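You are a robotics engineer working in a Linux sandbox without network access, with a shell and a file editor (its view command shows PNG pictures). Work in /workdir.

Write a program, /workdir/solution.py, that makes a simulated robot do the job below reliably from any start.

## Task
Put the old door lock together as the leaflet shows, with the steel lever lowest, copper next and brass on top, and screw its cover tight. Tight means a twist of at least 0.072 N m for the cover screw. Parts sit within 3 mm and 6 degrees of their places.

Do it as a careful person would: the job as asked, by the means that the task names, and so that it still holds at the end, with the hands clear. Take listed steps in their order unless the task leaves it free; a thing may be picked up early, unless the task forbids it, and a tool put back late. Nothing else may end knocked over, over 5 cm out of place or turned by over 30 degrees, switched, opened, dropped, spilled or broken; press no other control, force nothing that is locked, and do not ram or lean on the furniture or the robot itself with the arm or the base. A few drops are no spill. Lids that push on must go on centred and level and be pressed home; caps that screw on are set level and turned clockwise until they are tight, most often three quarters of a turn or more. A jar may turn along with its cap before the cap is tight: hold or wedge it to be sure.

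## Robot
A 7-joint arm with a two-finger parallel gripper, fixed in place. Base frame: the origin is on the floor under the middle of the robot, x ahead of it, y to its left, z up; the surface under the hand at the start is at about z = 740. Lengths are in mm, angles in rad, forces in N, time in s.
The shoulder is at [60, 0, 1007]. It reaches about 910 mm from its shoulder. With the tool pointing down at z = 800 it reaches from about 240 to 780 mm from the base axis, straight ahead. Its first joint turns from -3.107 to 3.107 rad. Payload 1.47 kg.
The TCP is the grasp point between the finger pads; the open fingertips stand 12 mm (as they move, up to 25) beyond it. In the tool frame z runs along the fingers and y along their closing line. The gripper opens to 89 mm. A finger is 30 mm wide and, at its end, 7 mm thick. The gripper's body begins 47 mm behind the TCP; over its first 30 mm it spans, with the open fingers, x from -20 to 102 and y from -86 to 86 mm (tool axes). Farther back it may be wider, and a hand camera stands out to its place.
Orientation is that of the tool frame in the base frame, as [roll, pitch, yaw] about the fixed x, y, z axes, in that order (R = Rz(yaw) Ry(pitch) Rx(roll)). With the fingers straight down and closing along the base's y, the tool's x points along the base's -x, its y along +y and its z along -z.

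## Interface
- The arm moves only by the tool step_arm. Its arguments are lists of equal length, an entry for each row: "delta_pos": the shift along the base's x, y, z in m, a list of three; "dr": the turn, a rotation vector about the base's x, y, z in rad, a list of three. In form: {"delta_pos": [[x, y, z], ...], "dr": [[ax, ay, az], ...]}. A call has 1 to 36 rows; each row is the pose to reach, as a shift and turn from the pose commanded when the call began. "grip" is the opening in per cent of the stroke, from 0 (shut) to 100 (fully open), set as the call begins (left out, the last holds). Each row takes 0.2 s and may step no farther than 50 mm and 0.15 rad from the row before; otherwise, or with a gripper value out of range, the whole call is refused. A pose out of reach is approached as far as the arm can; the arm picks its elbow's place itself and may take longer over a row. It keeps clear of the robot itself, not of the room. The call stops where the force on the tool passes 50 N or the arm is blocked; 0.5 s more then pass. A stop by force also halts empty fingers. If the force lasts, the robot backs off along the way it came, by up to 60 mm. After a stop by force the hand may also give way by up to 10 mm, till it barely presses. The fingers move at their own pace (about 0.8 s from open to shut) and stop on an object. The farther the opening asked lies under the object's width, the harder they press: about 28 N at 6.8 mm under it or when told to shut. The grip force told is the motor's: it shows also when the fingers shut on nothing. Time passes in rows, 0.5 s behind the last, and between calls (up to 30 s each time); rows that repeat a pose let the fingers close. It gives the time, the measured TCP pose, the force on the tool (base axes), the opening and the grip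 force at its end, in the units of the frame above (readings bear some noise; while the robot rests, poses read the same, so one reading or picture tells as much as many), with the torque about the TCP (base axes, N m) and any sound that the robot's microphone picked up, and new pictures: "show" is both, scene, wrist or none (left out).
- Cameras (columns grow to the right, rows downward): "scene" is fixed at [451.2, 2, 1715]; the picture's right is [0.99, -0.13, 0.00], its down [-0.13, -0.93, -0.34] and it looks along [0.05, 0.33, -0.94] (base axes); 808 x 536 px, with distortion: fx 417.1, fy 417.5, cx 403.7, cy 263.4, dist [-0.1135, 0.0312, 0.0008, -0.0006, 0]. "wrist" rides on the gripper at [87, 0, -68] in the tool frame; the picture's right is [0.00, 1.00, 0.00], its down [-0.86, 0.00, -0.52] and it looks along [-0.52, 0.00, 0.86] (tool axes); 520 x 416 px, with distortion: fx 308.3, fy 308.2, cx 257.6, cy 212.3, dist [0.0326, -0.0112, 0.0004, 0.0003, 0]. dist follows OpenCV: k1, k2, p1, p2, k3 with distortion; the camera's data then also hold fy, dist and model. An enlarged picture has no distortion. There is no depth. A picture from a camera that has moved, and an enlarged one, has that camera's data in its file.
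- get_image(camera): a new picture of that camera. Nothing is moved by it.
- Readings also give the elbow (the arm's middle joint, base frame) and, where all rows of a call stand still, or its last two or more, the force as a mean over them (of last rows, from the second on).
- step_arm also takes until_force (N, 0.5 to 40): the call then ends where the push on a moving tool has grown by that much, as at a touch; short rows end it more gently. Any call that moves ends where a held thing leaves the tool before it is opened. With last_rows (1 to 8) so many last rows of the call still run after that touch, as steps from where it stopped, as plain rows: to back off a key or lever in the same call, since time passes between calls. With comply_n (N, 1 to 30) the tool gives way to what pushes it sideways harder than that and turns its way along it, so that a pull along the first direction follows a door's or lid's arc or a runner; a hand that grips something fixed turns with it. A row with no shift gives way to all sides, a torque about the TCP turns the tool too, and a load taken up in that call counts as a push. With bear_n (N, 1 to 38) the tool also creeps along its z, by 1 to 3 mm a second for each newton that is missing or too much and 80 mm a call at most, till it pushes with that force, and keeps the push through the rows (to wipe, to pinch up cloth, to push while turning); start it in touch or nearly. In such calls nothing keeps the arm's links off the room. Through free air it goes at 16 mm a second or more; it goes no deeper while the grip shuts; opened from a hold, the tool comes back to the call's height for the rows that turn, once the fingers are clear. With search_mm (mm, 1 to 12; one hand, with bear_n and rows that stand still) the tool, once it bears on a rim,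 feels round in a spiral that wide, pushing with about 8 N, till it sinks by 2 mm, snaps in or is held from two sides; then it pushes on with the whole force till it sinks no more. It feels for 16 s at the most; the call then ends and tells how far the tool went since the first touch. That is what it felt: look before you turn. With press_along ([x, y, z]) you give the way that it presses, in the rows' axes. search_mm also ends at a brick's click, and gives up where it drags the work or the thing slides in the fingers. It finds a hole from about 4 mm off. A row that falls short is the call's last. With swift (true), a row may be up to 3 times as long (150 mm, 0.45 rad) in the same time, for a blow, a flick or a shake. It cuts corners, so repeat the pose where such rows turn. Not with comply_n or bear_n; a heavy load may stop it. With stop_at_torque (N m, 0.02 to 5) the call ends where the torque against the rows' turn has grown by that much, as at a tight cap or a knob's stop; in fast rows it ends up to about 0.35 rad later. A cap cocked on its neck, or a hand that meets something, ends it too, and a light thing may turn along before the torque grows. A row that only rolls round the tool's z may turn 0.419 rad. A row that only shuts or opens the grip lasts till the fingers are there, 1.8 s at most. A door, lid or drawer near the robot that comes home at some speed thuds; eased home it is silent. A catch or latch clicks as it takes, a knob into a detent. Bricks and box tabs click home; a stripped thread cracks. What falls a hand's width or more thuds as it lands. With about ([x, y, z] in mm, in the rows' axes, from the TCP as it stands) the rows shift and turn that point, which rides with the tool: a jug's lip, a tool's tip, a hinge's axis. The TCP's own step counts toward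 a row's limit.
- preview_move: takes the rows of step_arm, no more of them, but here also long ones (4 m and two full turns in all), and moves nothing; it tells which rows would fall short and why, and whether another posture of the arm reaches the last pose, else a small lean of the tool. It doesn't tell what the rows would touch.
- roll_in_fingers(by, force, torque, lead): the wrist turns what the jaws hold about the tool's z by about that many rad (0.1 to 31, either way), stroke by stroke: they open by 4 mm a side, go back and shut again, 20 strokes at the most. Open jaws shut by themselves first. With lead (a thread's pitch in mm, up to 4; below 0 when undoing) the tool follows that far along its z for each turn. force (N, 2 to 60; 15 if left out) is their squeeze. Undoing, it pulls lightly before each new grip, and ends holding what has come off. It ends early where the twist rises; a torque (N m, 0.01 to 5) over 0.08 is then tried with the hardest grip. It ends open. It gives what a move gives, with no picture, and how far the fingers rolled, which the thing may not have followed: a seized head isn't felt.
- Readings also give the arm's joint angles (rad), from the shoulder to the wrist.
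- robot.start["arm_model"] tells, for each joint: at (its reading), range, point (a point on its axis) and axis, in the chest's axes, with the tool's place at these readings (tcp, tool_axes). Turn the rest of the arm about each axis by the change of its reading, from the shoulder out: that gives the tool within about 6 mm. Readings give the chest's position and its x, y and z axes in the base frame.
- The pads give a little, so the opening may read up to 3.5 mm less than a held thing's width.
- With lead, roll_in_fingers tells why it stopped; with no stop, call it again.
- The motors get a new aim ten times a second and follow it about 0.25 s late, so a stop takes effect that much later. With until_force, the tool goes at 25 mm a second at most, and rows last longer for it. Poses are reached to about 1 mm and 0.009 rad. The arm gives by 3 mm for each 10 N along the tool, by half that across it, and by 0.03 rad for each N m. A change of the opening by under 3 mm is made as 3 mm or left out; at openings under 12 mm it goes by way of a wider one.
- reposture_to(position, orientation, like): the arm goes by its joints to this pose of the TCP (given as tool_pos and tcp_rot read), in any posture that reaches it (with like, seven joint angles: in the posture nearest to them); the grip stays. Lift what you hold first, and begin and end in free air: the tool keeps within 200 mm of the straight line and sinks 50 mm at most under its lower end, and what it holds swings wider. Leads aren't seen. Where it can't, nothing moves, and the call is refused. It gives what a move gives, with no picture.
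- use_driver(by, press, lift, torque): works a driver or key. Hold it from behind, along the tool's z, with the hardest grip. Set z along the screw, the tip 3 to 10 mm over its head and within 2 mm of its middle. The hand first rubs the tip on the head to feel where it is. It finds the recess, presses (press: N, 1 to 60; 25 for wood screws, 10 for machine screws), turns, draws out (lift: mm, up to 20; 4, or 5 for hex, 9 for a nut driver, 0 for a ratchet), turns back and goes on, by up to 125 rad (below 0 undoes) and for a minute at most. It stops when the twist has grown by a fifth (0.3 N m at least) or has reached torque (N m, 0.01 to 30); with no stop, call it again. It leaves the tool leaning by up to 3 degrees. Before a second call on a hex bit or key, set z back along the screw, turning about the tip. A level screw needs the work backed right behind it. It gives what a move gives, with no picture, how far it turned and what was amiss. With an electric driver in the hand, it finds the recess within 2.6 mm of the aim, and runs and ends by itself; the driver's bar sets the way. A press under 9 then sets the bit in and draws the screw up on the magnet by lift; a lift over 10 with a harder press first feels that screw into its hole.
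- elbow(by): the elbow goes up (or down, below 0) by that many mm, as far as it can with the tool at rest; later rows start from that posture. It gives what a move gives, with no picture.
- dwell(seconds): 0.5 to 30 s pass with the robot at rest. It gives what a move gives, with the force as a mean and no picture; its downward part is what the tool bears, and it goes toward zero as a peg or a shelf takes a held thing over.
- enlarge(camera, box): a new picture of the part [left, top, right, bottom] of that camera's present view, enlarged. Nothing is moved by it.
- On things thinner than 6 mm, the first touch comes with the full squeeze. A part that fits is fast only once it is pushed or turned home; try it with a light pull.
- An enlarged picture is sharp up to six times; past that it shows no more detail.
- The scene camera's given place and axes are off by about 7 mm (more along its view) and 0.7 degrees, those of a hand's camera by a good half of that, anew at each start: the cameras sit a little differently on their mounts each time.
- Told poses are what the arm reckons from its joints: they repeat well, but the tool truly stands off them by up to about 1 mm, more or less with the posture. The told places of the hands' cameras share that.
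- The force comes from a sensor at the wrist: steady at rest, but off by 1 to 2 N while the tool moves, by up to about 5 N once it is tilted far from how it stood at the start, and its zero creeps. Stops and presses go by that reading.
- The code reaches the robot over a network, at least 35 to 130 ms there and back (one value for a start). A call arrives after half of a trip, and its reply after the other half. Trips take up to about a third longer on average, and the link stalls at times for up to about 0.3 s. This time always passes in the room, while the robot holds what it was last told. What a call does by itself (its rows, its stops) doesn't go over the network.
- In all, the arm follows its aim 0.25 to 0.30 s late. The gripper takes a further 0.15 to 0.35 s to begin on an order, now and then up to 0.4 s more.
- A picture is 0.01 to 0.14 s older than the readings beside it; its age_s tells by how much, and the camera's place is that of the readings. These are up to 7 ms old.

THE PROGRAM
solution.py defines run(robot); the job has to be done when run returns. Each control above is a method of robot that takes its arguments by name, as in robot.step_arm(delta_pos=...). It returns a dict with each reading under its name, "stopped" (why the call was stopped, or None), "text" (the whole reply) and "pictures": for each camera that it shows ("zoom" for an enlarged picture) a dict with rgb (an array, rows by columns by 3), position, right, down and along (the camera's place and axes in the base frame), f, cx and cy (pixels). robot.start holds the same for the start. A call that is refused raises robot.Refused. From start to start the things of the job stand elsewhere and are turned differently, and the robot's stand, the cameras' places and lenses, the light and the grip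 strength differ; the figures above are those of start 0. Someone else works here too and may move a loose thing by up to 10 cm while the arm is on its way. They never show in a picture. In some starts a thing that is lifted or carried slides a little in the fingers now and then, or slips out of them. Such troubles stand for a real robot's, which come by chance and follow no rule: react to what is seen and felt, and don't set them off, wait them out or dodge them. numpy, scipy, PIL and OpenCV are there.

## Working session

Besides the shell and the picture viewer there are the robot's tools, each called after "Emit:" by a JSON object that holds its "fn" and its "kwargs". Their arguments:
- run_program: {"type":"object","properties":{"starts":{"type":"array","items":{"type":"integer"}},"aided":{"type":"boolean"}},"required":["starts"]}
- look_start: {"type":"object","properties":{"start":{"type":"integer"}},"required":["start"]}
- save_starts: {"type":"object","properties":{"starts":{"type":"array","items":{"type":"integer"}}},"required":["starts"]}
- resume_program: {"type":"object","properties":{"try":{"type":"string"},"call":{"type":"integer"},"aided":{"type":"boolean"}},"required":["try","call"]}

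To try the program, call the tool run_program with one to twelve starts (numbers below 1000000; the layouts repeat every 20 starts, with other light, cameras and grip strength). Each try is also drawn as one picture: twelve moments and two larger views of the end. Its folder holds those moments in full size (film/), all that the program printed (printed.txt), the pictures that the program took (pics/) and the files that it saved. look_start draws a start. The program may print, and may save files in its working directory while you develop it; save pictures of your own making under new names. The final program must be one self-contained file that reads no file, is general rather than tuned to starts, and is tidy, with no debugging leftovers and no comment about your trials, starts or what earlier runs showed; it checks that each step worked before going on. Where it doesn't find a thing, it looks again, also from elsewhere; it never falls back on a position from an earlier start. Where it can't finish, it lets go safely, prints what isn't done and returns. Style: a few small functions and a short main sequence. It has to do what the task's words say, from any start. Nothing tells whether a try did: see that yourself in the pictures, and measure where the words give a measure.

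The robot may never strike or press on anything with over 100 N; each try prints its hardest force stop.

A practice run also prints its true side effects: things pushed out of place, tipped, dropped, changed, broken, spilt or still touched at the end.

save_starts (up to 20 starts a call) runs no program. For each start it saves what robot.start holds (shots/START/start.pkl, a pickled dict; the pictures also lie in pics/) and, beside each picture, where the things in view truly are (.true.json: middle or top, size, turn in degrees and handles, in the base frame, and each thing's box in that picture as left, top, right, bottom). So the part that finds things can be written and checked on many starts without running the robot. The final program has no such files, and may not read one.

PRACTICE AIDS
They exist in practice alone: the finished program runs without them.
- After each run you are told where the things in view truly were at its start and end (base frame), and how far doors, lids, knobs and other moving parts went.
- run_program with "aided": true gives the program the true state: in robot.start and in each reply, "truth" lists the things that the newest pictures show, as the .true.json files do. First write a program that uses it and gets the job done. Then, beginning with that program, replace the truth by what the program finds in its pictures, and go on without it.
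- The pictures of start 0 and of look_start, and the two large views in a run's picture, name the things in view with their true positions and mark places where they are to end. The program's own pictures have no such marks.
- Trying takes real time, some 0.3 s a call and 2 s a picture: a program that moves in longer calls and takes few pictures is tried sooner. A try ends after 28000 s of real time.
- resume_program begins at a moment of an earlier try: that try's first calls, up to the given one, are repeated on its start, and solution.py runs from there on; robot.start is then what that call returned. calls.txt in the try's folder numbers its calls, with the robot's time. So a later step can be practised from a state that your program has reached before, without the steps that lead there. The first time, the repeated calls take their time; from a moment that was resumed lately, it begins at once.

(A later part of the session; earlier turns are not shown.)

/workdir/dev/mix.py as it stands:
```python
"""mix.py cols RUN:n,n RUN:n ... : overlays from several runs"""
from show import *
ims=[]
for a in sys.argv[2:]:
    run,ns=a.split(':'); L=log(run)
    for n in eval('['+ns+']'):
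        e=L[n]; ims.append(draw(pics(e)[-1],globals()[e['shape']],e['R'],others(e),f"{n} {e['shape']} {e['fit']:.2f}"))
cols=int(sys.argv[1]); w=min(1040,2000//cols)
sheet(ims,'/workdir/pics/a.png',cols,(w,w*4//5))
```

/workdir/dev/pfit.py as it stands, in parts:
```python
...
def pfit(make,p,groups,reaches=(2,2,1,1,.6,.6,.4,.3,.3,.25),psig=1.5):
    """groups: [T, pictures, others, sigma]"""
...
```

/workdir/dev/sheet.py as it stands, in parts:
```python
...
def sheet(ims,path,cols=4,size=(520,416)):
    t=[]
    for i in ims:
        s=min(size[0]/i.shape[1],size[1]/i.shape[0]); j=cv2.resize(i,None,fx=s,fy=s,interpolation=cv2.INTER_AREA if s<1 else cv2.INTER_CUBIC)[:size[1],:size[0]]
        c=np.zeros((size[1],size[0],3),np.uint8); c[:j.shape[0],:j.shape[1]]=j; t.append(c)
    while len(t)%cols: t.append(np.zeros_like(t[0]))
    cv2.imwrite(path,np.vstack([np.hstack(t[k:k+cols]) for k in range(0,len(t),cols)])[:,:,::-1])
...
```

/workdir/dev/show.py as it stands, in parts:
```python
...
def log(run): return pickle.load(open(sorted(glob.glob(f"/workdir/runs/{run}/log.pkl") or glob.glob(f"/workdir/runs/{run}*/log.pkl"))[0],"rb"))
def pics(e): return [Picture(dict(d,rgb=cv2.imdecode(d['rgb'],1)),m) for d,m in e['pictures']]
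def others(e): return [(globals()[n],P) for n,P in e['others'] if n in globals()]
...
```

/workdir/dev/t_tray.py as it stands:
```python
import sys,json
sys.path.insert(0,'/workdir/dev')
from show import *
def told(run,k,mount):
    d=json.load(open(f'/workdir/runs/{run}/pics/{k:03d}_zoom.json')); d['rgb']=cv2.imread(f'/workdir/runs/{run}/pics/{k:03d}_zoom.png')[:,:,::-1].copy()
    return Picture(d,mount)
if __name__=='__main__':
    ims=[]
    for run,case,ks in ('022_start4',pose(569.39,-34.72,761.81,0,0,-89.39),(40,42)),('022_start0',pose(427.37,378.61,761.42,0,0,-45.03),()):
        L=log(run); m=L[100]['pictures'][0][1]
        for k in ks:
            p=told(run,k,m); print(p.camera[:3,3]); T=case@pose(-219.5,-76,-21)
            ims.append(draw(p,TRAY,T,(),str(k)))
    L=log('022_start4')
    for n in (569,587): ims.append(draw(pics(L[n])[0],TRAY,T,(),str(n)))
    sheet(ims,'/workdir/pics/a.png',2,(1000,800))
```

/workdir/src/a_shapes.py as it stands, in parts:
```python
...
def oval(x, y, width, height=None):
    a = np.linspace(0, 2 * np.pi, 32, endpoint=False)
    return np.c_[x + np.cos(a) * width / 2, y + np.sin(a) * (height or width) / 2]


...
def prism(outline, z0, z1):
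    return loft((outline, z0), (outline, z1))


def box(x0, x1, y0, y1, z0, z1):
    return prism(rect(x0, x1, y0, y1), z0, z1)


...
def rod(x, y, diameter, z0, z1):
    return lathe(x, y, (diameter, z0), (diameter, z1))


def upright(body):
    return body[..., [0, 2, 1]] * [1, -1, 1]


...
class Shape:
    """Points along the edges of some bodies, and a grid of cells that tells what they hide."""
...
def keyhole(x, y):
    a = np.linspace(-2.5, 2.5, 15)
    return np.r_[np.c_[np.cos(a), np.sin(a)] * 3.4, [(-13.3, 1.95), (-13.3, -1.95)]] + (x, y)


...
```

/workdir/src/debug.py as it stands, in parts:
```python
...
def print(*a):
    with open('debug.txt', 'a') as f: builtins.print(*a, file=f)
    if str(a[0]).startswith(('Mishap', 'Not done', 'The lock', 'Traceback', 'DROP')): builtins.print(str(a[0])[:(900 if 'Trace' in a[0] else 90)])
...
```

```bash
cd /workdir; ls runs | tail -40; grep -h -E 'RACK fit' runs/022_start*/debug.txt runs/018_start2[23]/printed.txt | head -20; grep -n -E '(SCREW|KNOB|KEY) fit' runs/018_start22/printed.txt | cut -c1-120
```

```text
015_start10
015_start11
015_start12
015_start13
015_start2
015_start3
015_start5
015_start6
015_start7
015_start8
015_start9
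016_start5
017_start5
018_start22
018_start23
018_start25
018_start26
018_start27
018_start31
018_start34
018_start35
018_start36
018_start37
018_start38
018_start39
019_start0
019_start14
019_start16
019_start17
019_start19
019_start4
020_start0
020_start11
020_start17
020_start19
020_start3
020_start8
021_start0
022_start0
022_start4
      [73] RACK fit 0.32 at [-173. -173.   -9.] moved [-0.21 -0.4   0.27] [-0.11  0.04  0.02] 0.3s
      [74] RACK fit 0.32 at [-173. -173.   -9.] moved [-0.23 -0.4   0.28] [ 0.11 -0.04  0.02] 0.3s
      [75] RACK fit 0.32 at [-173. -173.   -9.] moved [-0.09  0.08  0.19] [-0.09  0.02 -0.01] 0.3s
      [76] RACK fit 0.31 at [-177. -173.   -9.] moved [-0.02 -0.29  0.46] [ 0.14 -0.05  0.02] 0.2s
      [77] RACK fit 0.32 at [-177. -173.   -9.] moved [-0.05 -0.29  0.46] [-0.15  0.05  0.02] 0.2s
      [78] RACK fit 0.32 at [-177. -173.   -8.] moved [-0.03  0.16  0.37] [-0.12  0.04 -0.01] 0.2s
      [79] RACK fit 0.36 at [-148. -173.   -9.] moved [ 0.71 -0.35  0.28] [-0.11  0.08  0.  ] 0.3s
      [80] RACK fit 0.36 at [-148. -173.   -9.] moved [ 0.71 -0.35  0.27] [ 0.11 -0.08  0.  ] 0.2s
      [81] RACK fit 0.36 at [-148. -173.   -9.] moved [0.1  0.09 0.21] [-0.08  0.06 -0.02] 0.2s
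      [82] RACK fit 0.36 at [-148. -173.   -9.] moved [ 0.73 -0.33  0.32] [ 0.12 -0.08  0.  ] 0.4s
      [83] RACK fit 0.36 at [-148. -173.   -9.] moved [ 0.73 -0.33  0.32] [-0.12  0.07  0.  ] 0.4s
      [84] RACK fit 0.36 at [-148. -173.   -8.] moved [0.12 0.11 0.25] [-0.09  0.06 -0.02] 0.3s
      [97] RACK fit 0.23 at [ -4. -95.  -9.] moved [-0.1  -0.47  0.02] [ 0.08  0.05 -0.61] 0.4s
      [98] RACK fit 0.23 at [ -4. -95.  -9.] moved [ 0.3  -0.4   0.09] [-0.06 -0.05 -0.63] 0.4s
      [99] RACK fit 0.23 at [ -4. -95.  -9.] moved [ 0.   -0.13 -0.21] [0.04 0.02 0.2 ] 0.3s
      [100] RACK fit 0.23 at [ -4. -95.  -9.] moved [ 0.18 -0.41  0.07] [-0.08 -0.04 -0.59] 0.4s
      [101] RACK fit 0.23 at [ -4. -95.  -9.] moved [ 0.1  -0.45  0.03] [ 0.08  0.05 -0.6 ] 0.4s
      [102] RACK fit 0.24 at [ -4. -95.  -9.] moved [ 0.05 -0.06  0.03] [ 0.06  0.04 -0.01] 0.3s
      [103] RACK fit 0.30 at [ -24. -179.   -9.] moved [ 0.21 -2.31  0.14] [-0.05 -0.02 -0.01] 0.4s
      [104] RACK fit 0.30 at [ -24. -179.   -9.] moved [ 0.14 -2.31  0.15] [ 0.04  0.02 -0.01] 0.4s
294:      [168] SCREW fit 0.75 at [155.  39.   5.] moved [-1.87  0.51 -0.01] [ 0.   -0.   -0.02] 0.3s
295:      [169] SCREW fit 0.72 at [155.  39.   5.] moved [ 0.01 -0.11  0.07] [ 0. -0. -0.] 0.2s
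297:      [170] SCREW fit 0.75 at [156.  39.  44.] moved [ 0.68 -0.26 -0.67] [-1.23 -1.51 -0.03] 0.4s
298:      [171] SCREW fit 0.76 at [156.  39.  44.] moved [ 0.03 -0.01 -0.01] [-0.15  0.02 -0.  ] 0.2s
299:      [172] SCREW fit 0.65 at [156.  39.  45.] moved [ 0.14  0.   -0.04] [-0.24 -0.21 -0.  ] 0.2s
302:      [173] SCREW fit 0.62 at [-37.   9.  38.] moved [-0.13  0.46  0.44] [-0.24 -0.36 -0.01] 0.5s
303:      [174] SCREW fit 0.61 at [-37.   9.  38.] moved [0.01 0.02 0.02] [-0.05  0.02 -0.01] 0.2s
304:      [175] SCREW fit 0.59 at [-37.   9.  37.] moved [0.18 0.28 0.02] [-0.04 -0.05 -0.  ] 0.2s
310:      [177] SCREW fit 0.73 at [-36.   9.  19.] moved [ 0.15 -0.34  0.26] [-0.03 -0.01  0.  ] 0.2s
312:      [178] SCREW fit 0.70 at [-36.   9.  19.] moved [0.18 0.   0.  ] [0. 0. 0.] 0.2s
347:      [179] SCREW fit 0.75 at [-36.   9.  14.] moved [0.03 0.32 0.2 ] [-0.07 -0.01  0.  ] 0.1s
364:      [188] SCREW fit 0.71 at [-36.   9.  14.] moved [-0.03 -0.31 -0.05] [ 0. -0. -0.] 0.1s
369:      [192] SCREW fit 0.68 at [-36.   9.  14.] moved [-0.1  -0.09 -0.01] [ 0. -0. -0.] 0.1s
395:      [196] SCREW fit 0.69 at [-36.   9.  14.] moved [ 0.12 -0.13 -0.01] [ 0. -0. -0.] 0.1s
400:      [200] SCREW fit 0.68 at [-36.   9.  14.] moved [-0.13 -0.16 -0.04] [ 0. -0. -0.] 0.1s
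452:      [216] KNOB fit 0.57 at [301.  39.  21.] moved [-1.69 -0.31  0.32] [-0.   -0.01  0.07] 0.2s
453:      [217] KNOB fit 0.53 at [300.  39.  21.] moved [-0.03  0.24 -0.  ] [ 0.   -0.    0.03] 0.1s
455:      [218] KNOB fit 0.48 at [300.  38.  60.] moved [-0.8  -0.36 -0.74] [ 0.06 -0.2  -0.08] 0.4s
456:      [219] KNOB fit 0.48 at [300.  38.  60.] moved [-0.02 -0.02 -0.01] [-0.01 -0.07  0.02] 0.1s
457:      [220] KNOB fit 0.45 at [300.  39.  60.] moved [-0.75 -0.04 -0.45] [ 0.12 -0.07  0.02] 0.1s
460:      [221] KNOB fit 0.45 at [32. 30. 76.] moved [-0.15  0.04  0.57] [ 0.34 -0.23 -0.21] 0.3s
461:      [222] KNOB fit 0.45 at [32. 30. 76.] moved [-0.   -0.03  0.01] [-0.11 -0.06 -0.06] 0.2s
462:      [223] KNOB fit 0.44 at [32. 30. 75.] moved [-0.15 -0.17  0.39] [ 0.17 -0.25 -0.16] 0.1s
467:      [225] KNOB fit 0.56 at [33. 30. 41.] moved [0.39 0.54 0.18] [0.18 0.02 0.23] 0.2s
470:      [226] KEY fit 0.74 at [221.  39.  16.] moved [-1.54  0.5   0.04] [0.   0.01 0.18] 0.2s
471:      [227] KEY fit 0.78 at [221.  39.  16.] moved [0.08 0.03 0.1 ] [0.   0.01 0.04] 0.1s
473:      [228] KEY fit 0.68 at [220.  41.  56.] moved [-0.18  0.62 -0.09] [ 0.12  2.54 -0.  ] 0.3s
474:      [229] KEY fit 0.69 at [220.  41.  56.] moved [ 0.02  0.19 -0.03] [-0.51  0.06 -0.38] 0.1s
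475:      [230] KEY fit 0.69 at [220.  41.  56.] moved [-0.28  0.79 -0.03] [-0.37  0.16 -0.45] 0.1s
478:      [231] KEY fit 0.63 at [  5. -42.  59.] moved [ 0.39 -0.06 -0.33] [-0.04 -0.11  0.34] 0.3s
479:      [232] KEY fit 0.58 at [  5. -42.  59.] moved [0.03 0.   0.  ] [ 0.   -0.02 -0.01] 0.1s
480:      [233] KEY fit 0.63 at [  4. -42.  60.] moved [ 0.14 -0.07  0.01] [-0.05 -0.11  0.31] 0.1s
485:      [235] KEY fit 0.71 at [  4. -42.  33.] moved [-0.34  0.29 -0.26] [ 0.08 -0.02 -0.  ] 0.1s
```

```bash
cd /workdir/dev; python3 mix.py 3 018_start22:168,170,216,218,226,228; grep -h -E 'found rack' ../runs/022_start*/debug.txt ../runs/018_start*/printed.txt; grep -h -E 'RACK fit 0\.[5-9]' ../runs/022_start*/debug.txt ../runs/018_start2[23]/printed.txt | cut -c1-80
```

```text
      [124] RACK fit 0.81 at [235.  40.  -9.] moved [-0.97  0.23  0.37] [-0.25  
      [125] RACK fit 0.81 at [235.  40.  -9.] moved [-0.97  0.23  0.37] [ 0.25 -
      [126] RACK fit 0.81 at [235.  40.  -9.] moved [0.01 0.01 0.07] [-0.09 -0.0
      [109] RACK fit 0.81 at [235.  37.  -9.] moved [-1.22 -0.16  0.1 ] [-0.01  
      [110] RACK fit 0.81 at [235.  37.  -9.] moved [-1.22 -0.16  0.1 ] [ 0.01 -
      [111] RACK fit 0.82 at [235.  37.  -9.] moved [-0.02 -0.01  0.03] [ 0.01 -
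      [81] RACK fit 0.85 at [235.  39.  -9.] moved [2.92 1.79 0.28] [-0.05 -0.03
      [82] RACK fit 0.85 at [235.  39.  -9.] moved [2.92 1.79 0.28] [ 0.05  0.03
      [85] RACK fit 0.67 at [235.  39.  -9.] moved [-0.71 -0.5   0.39] [-0.4   0
      [86] RACK fit 0.67 at [235.  39.  -9.] moved [-0.7  -0.5   0.39] [ 0.4  -0
```

View /workdir/pics/a.png

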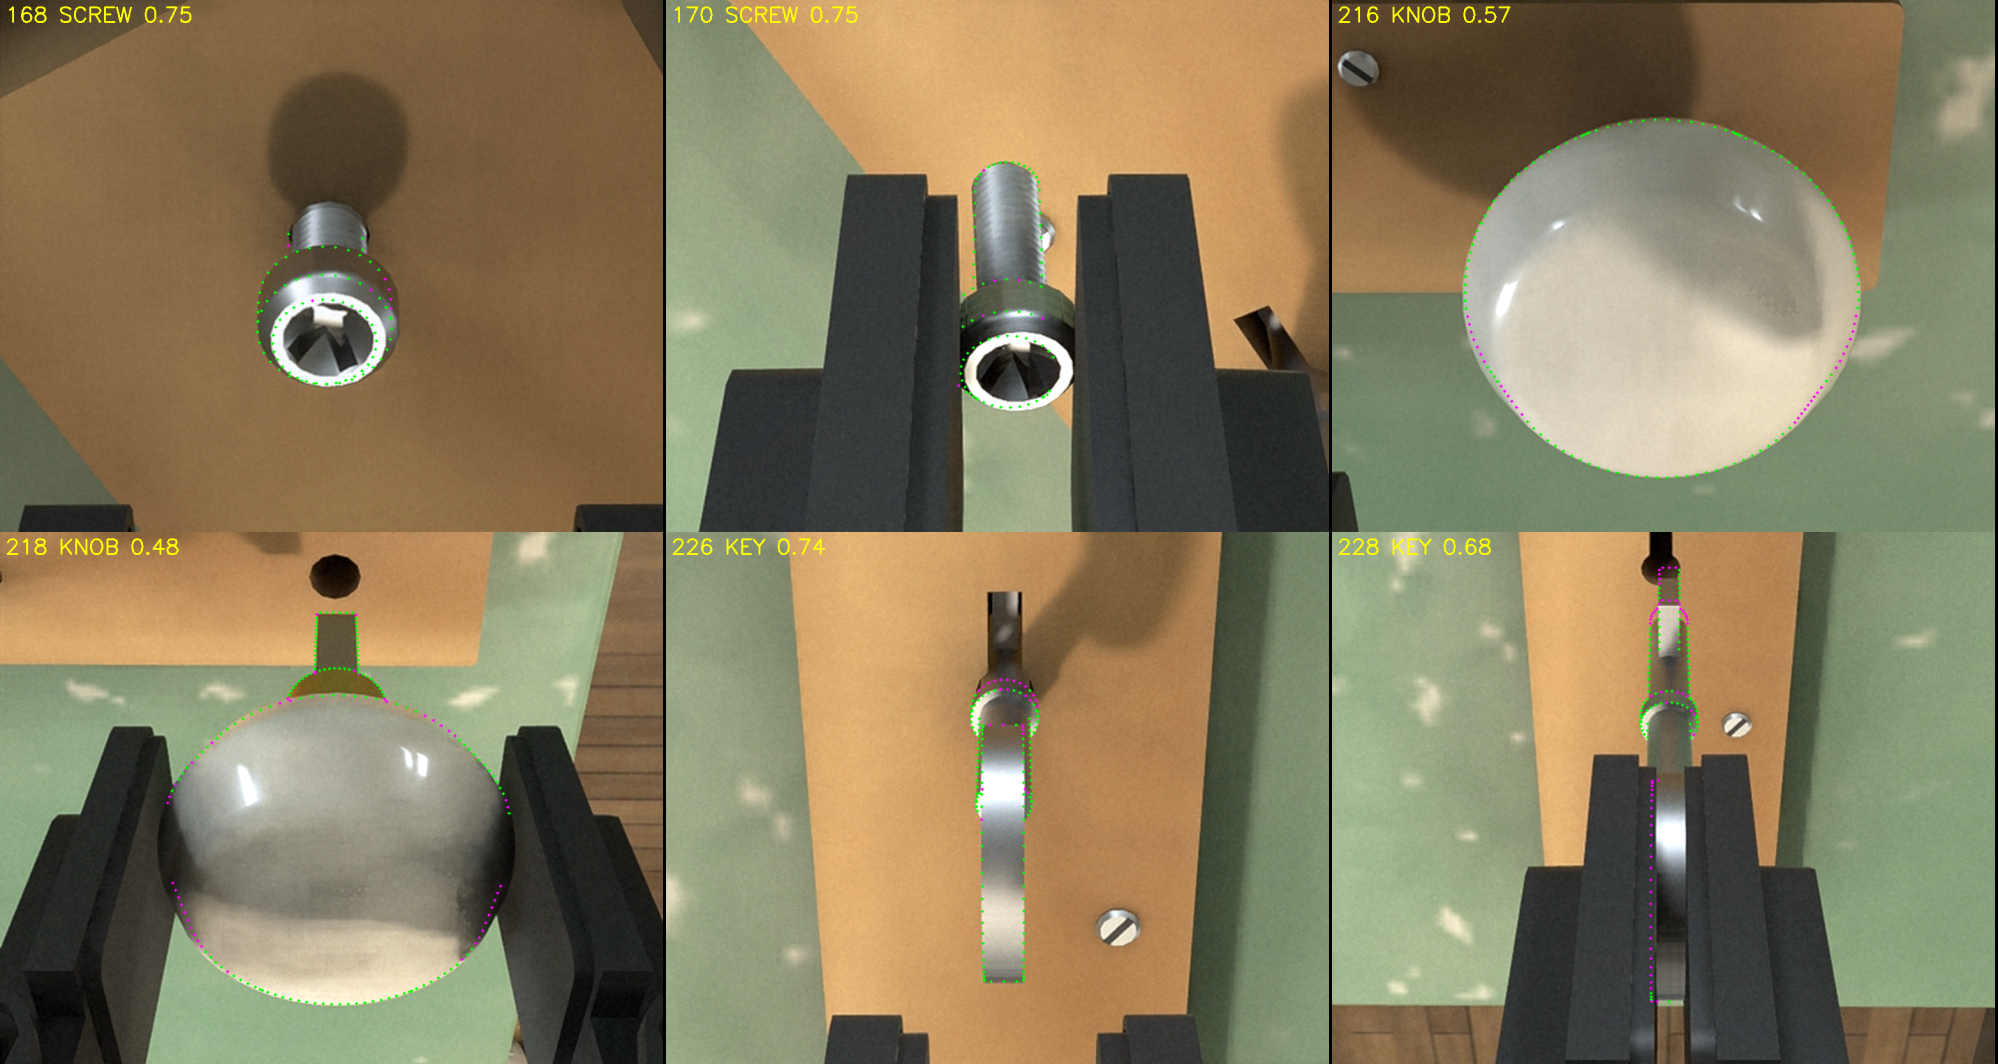

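```bash
cd /workdir/dev; cat > p_rack.py <<'E'
from pfit import *
def make(s,k,n,ds,dn,l,w): return Shape([box(-l,l,-w,w,0,24)],[rod(s,0,ds,16,24.4),prism(keyhole(k,0),4,24.4),rod(n,0,dn,4,24.4)])
G=[]
for run,ns in ('018_start22',(170,218,228)),('018_start23',(172,220,230)):
    L=log(run)
    for n in ns:
        e=L[n]; T=[P for k,P in e['others'] if k=='RACK'][0]
        oth=[(globals()[k],P) for k,P in e['others'] if k not in('RACK','X') and k in globals()]+[(globals()[e['shape']],e['R'])]
        G.append([T,pics(e)[:1],oth,[1,1,.3,0,0,.3]])
ims=pfit(make,dict(s=-80,k=-15,n=65,ds=5.6,dn=12,l=100,w=25),G)
sheet(ims,'/workdir/pics/a.png',3,(660,528))
E
python3 p_rack.py
```

```text
[0.75, 0.91, 0.97, 0.8, 0.88, 0.94]
s=-80.00(±1.50), k=-15.12(±0.58), n=65.20(±0.60), ds=5.60(±1.50), dn=11.41(±0.23), l=100.21(±0.60), w=25.02(±0.06)
[[ 0.58  0.28  0.01  0.    0.    0.04]
 [ 0.22 -0.12  0.03  0.    0.    0.11]
 [ 0.6   0.48 -0.01 -0.    0.    0.06]
 [ 0.26  0.48 -0.03 -0.   -0.   -0.05]
 [ 0.16  0.24 -0.01 -0.    0.    0.02]
 [ 0.22  0.5  -0.04 -0.    0.   -0.  ]]
```

View /workdir/pics/a.png

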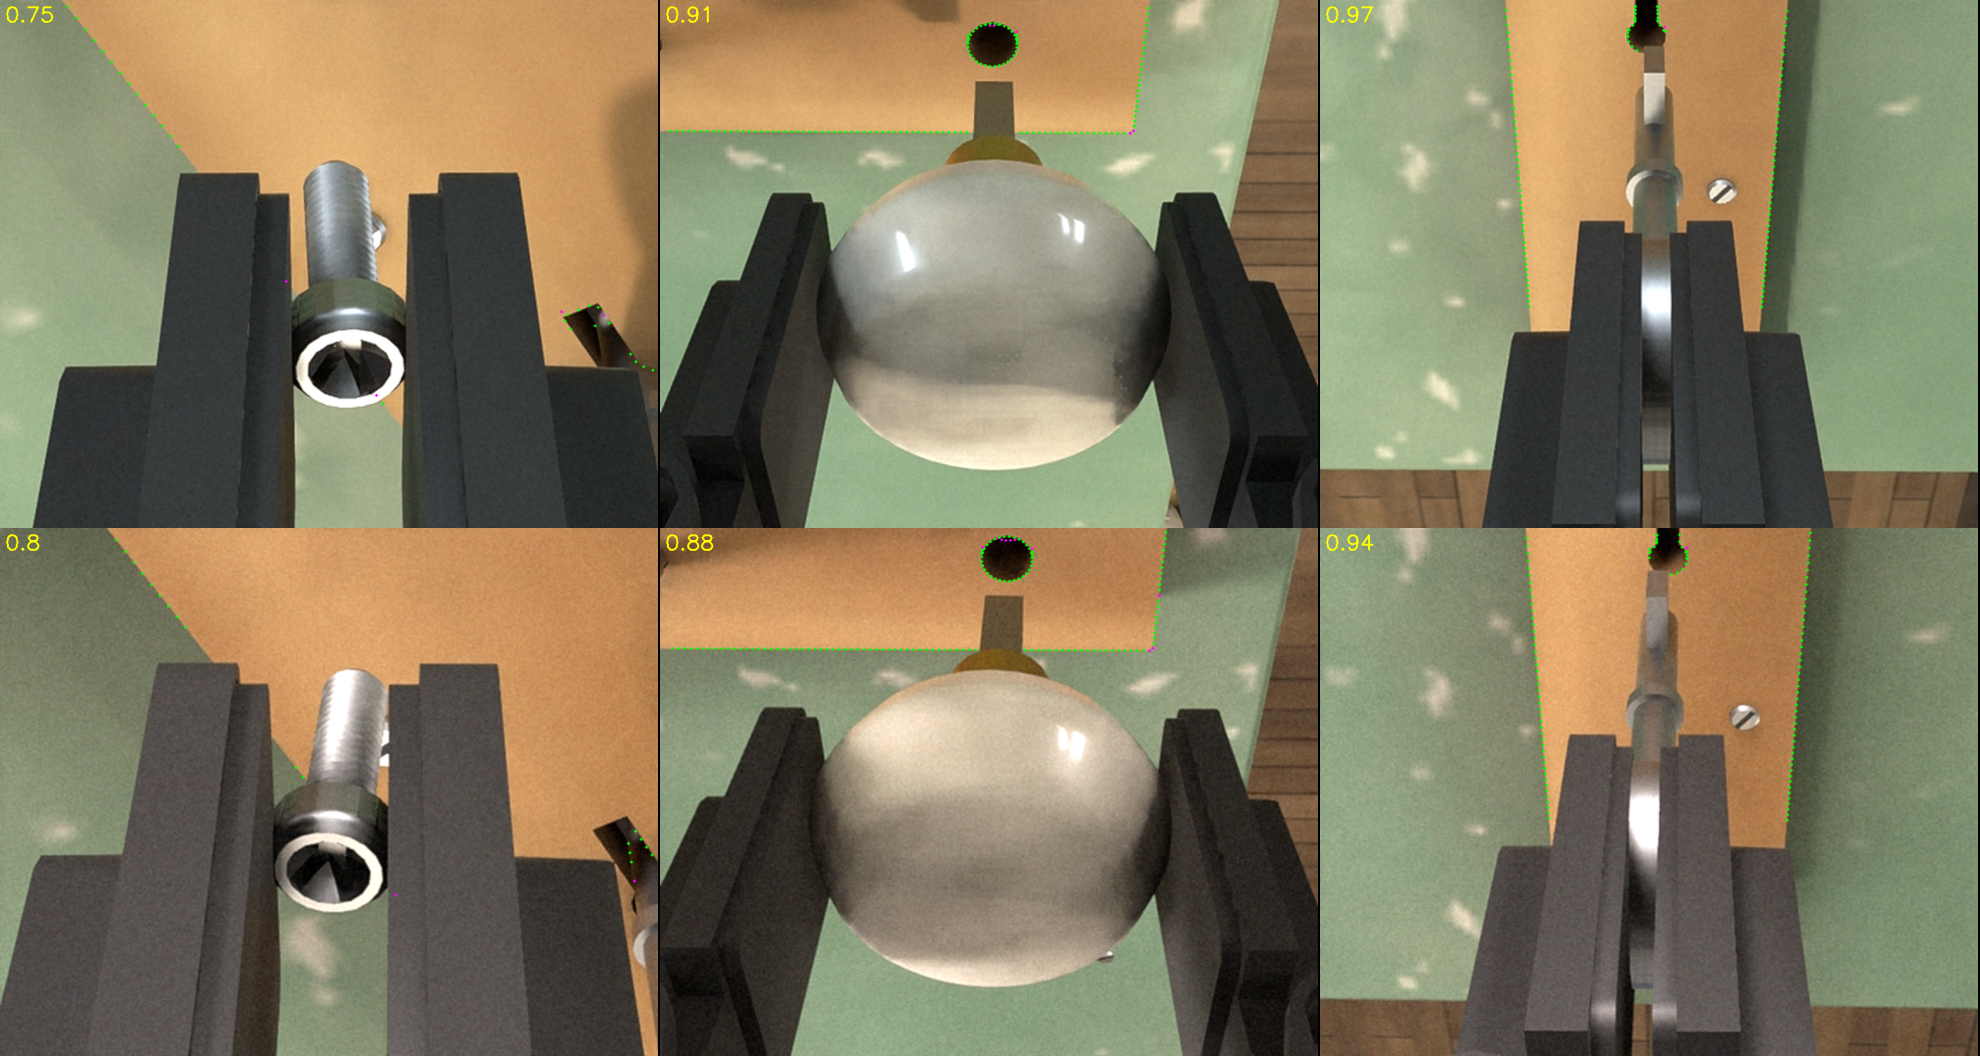

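```bash
cd /workdir/dev; cat > p_key.py <<'E'
from pfit import *
def make(L,t,z0,z1,c0,c1,cd,d,bt): return Shape([rod(0,0,d,0,45),rod(0,0,cd,c0,c1),box(-L,-2.9,-t,t,z0,z1),upright(prism(oval(0,55,28,22),-bt,bt))],[upright(prism(oval(0,55,17,11),-bt,bt))])
G=[]
for run,ns in ('018_start22',(226,228,231)),('018_start23',(228,230,233)):
    L=log(run)
    for n in ns:
        e=L[n]; print(e['shape'],end=' ')
        G.append([e['R'],pics(e)[:1],others(e),[.5,.5,.3,.3,.5,.5],0])
        G[-1].pop()
ims=pfit(make,dict(L=12,t=1.5,z0=6,z1=15,c0=22,c1=24.5,cd=8,d=6,bt=2),G,psig=2)
sheet(ims,'/workdir/pics/a.png',3,(660,528))
E
python3 p_key.py
```

```text
KEY KEY KEY KEY KEY KEY [0.74, 0.65, 0.68, 0.66, 0.63, 0.63]
L=12.56(±0.59), t=1.54(±0.08), z0=5.61(±1.10), z1=13.62(±0.92), c0=22.86(±0.55), c1=25.37(±0.40), cd=8.13(±0.21), d=5.97(±0.14), bt=2.01(±0.07)
[[ 0.06  0.01  0.02  0.04 -0.04  0.  ]
 [ 0.01 -0.15  0.02 -0.18  0.57  0.06]
 [ 0.01 -0.04  0.01 -0.02  0.08  0.06]
 [ 0.09  0.07  0.01  0.06 -0.12 -0.03]
 [ 0.02 -0.01  0.01 -0.    0.06 -0.05]
 [ 0.11 -0.06  0.02  0.01 -0.   -0.06]]
```

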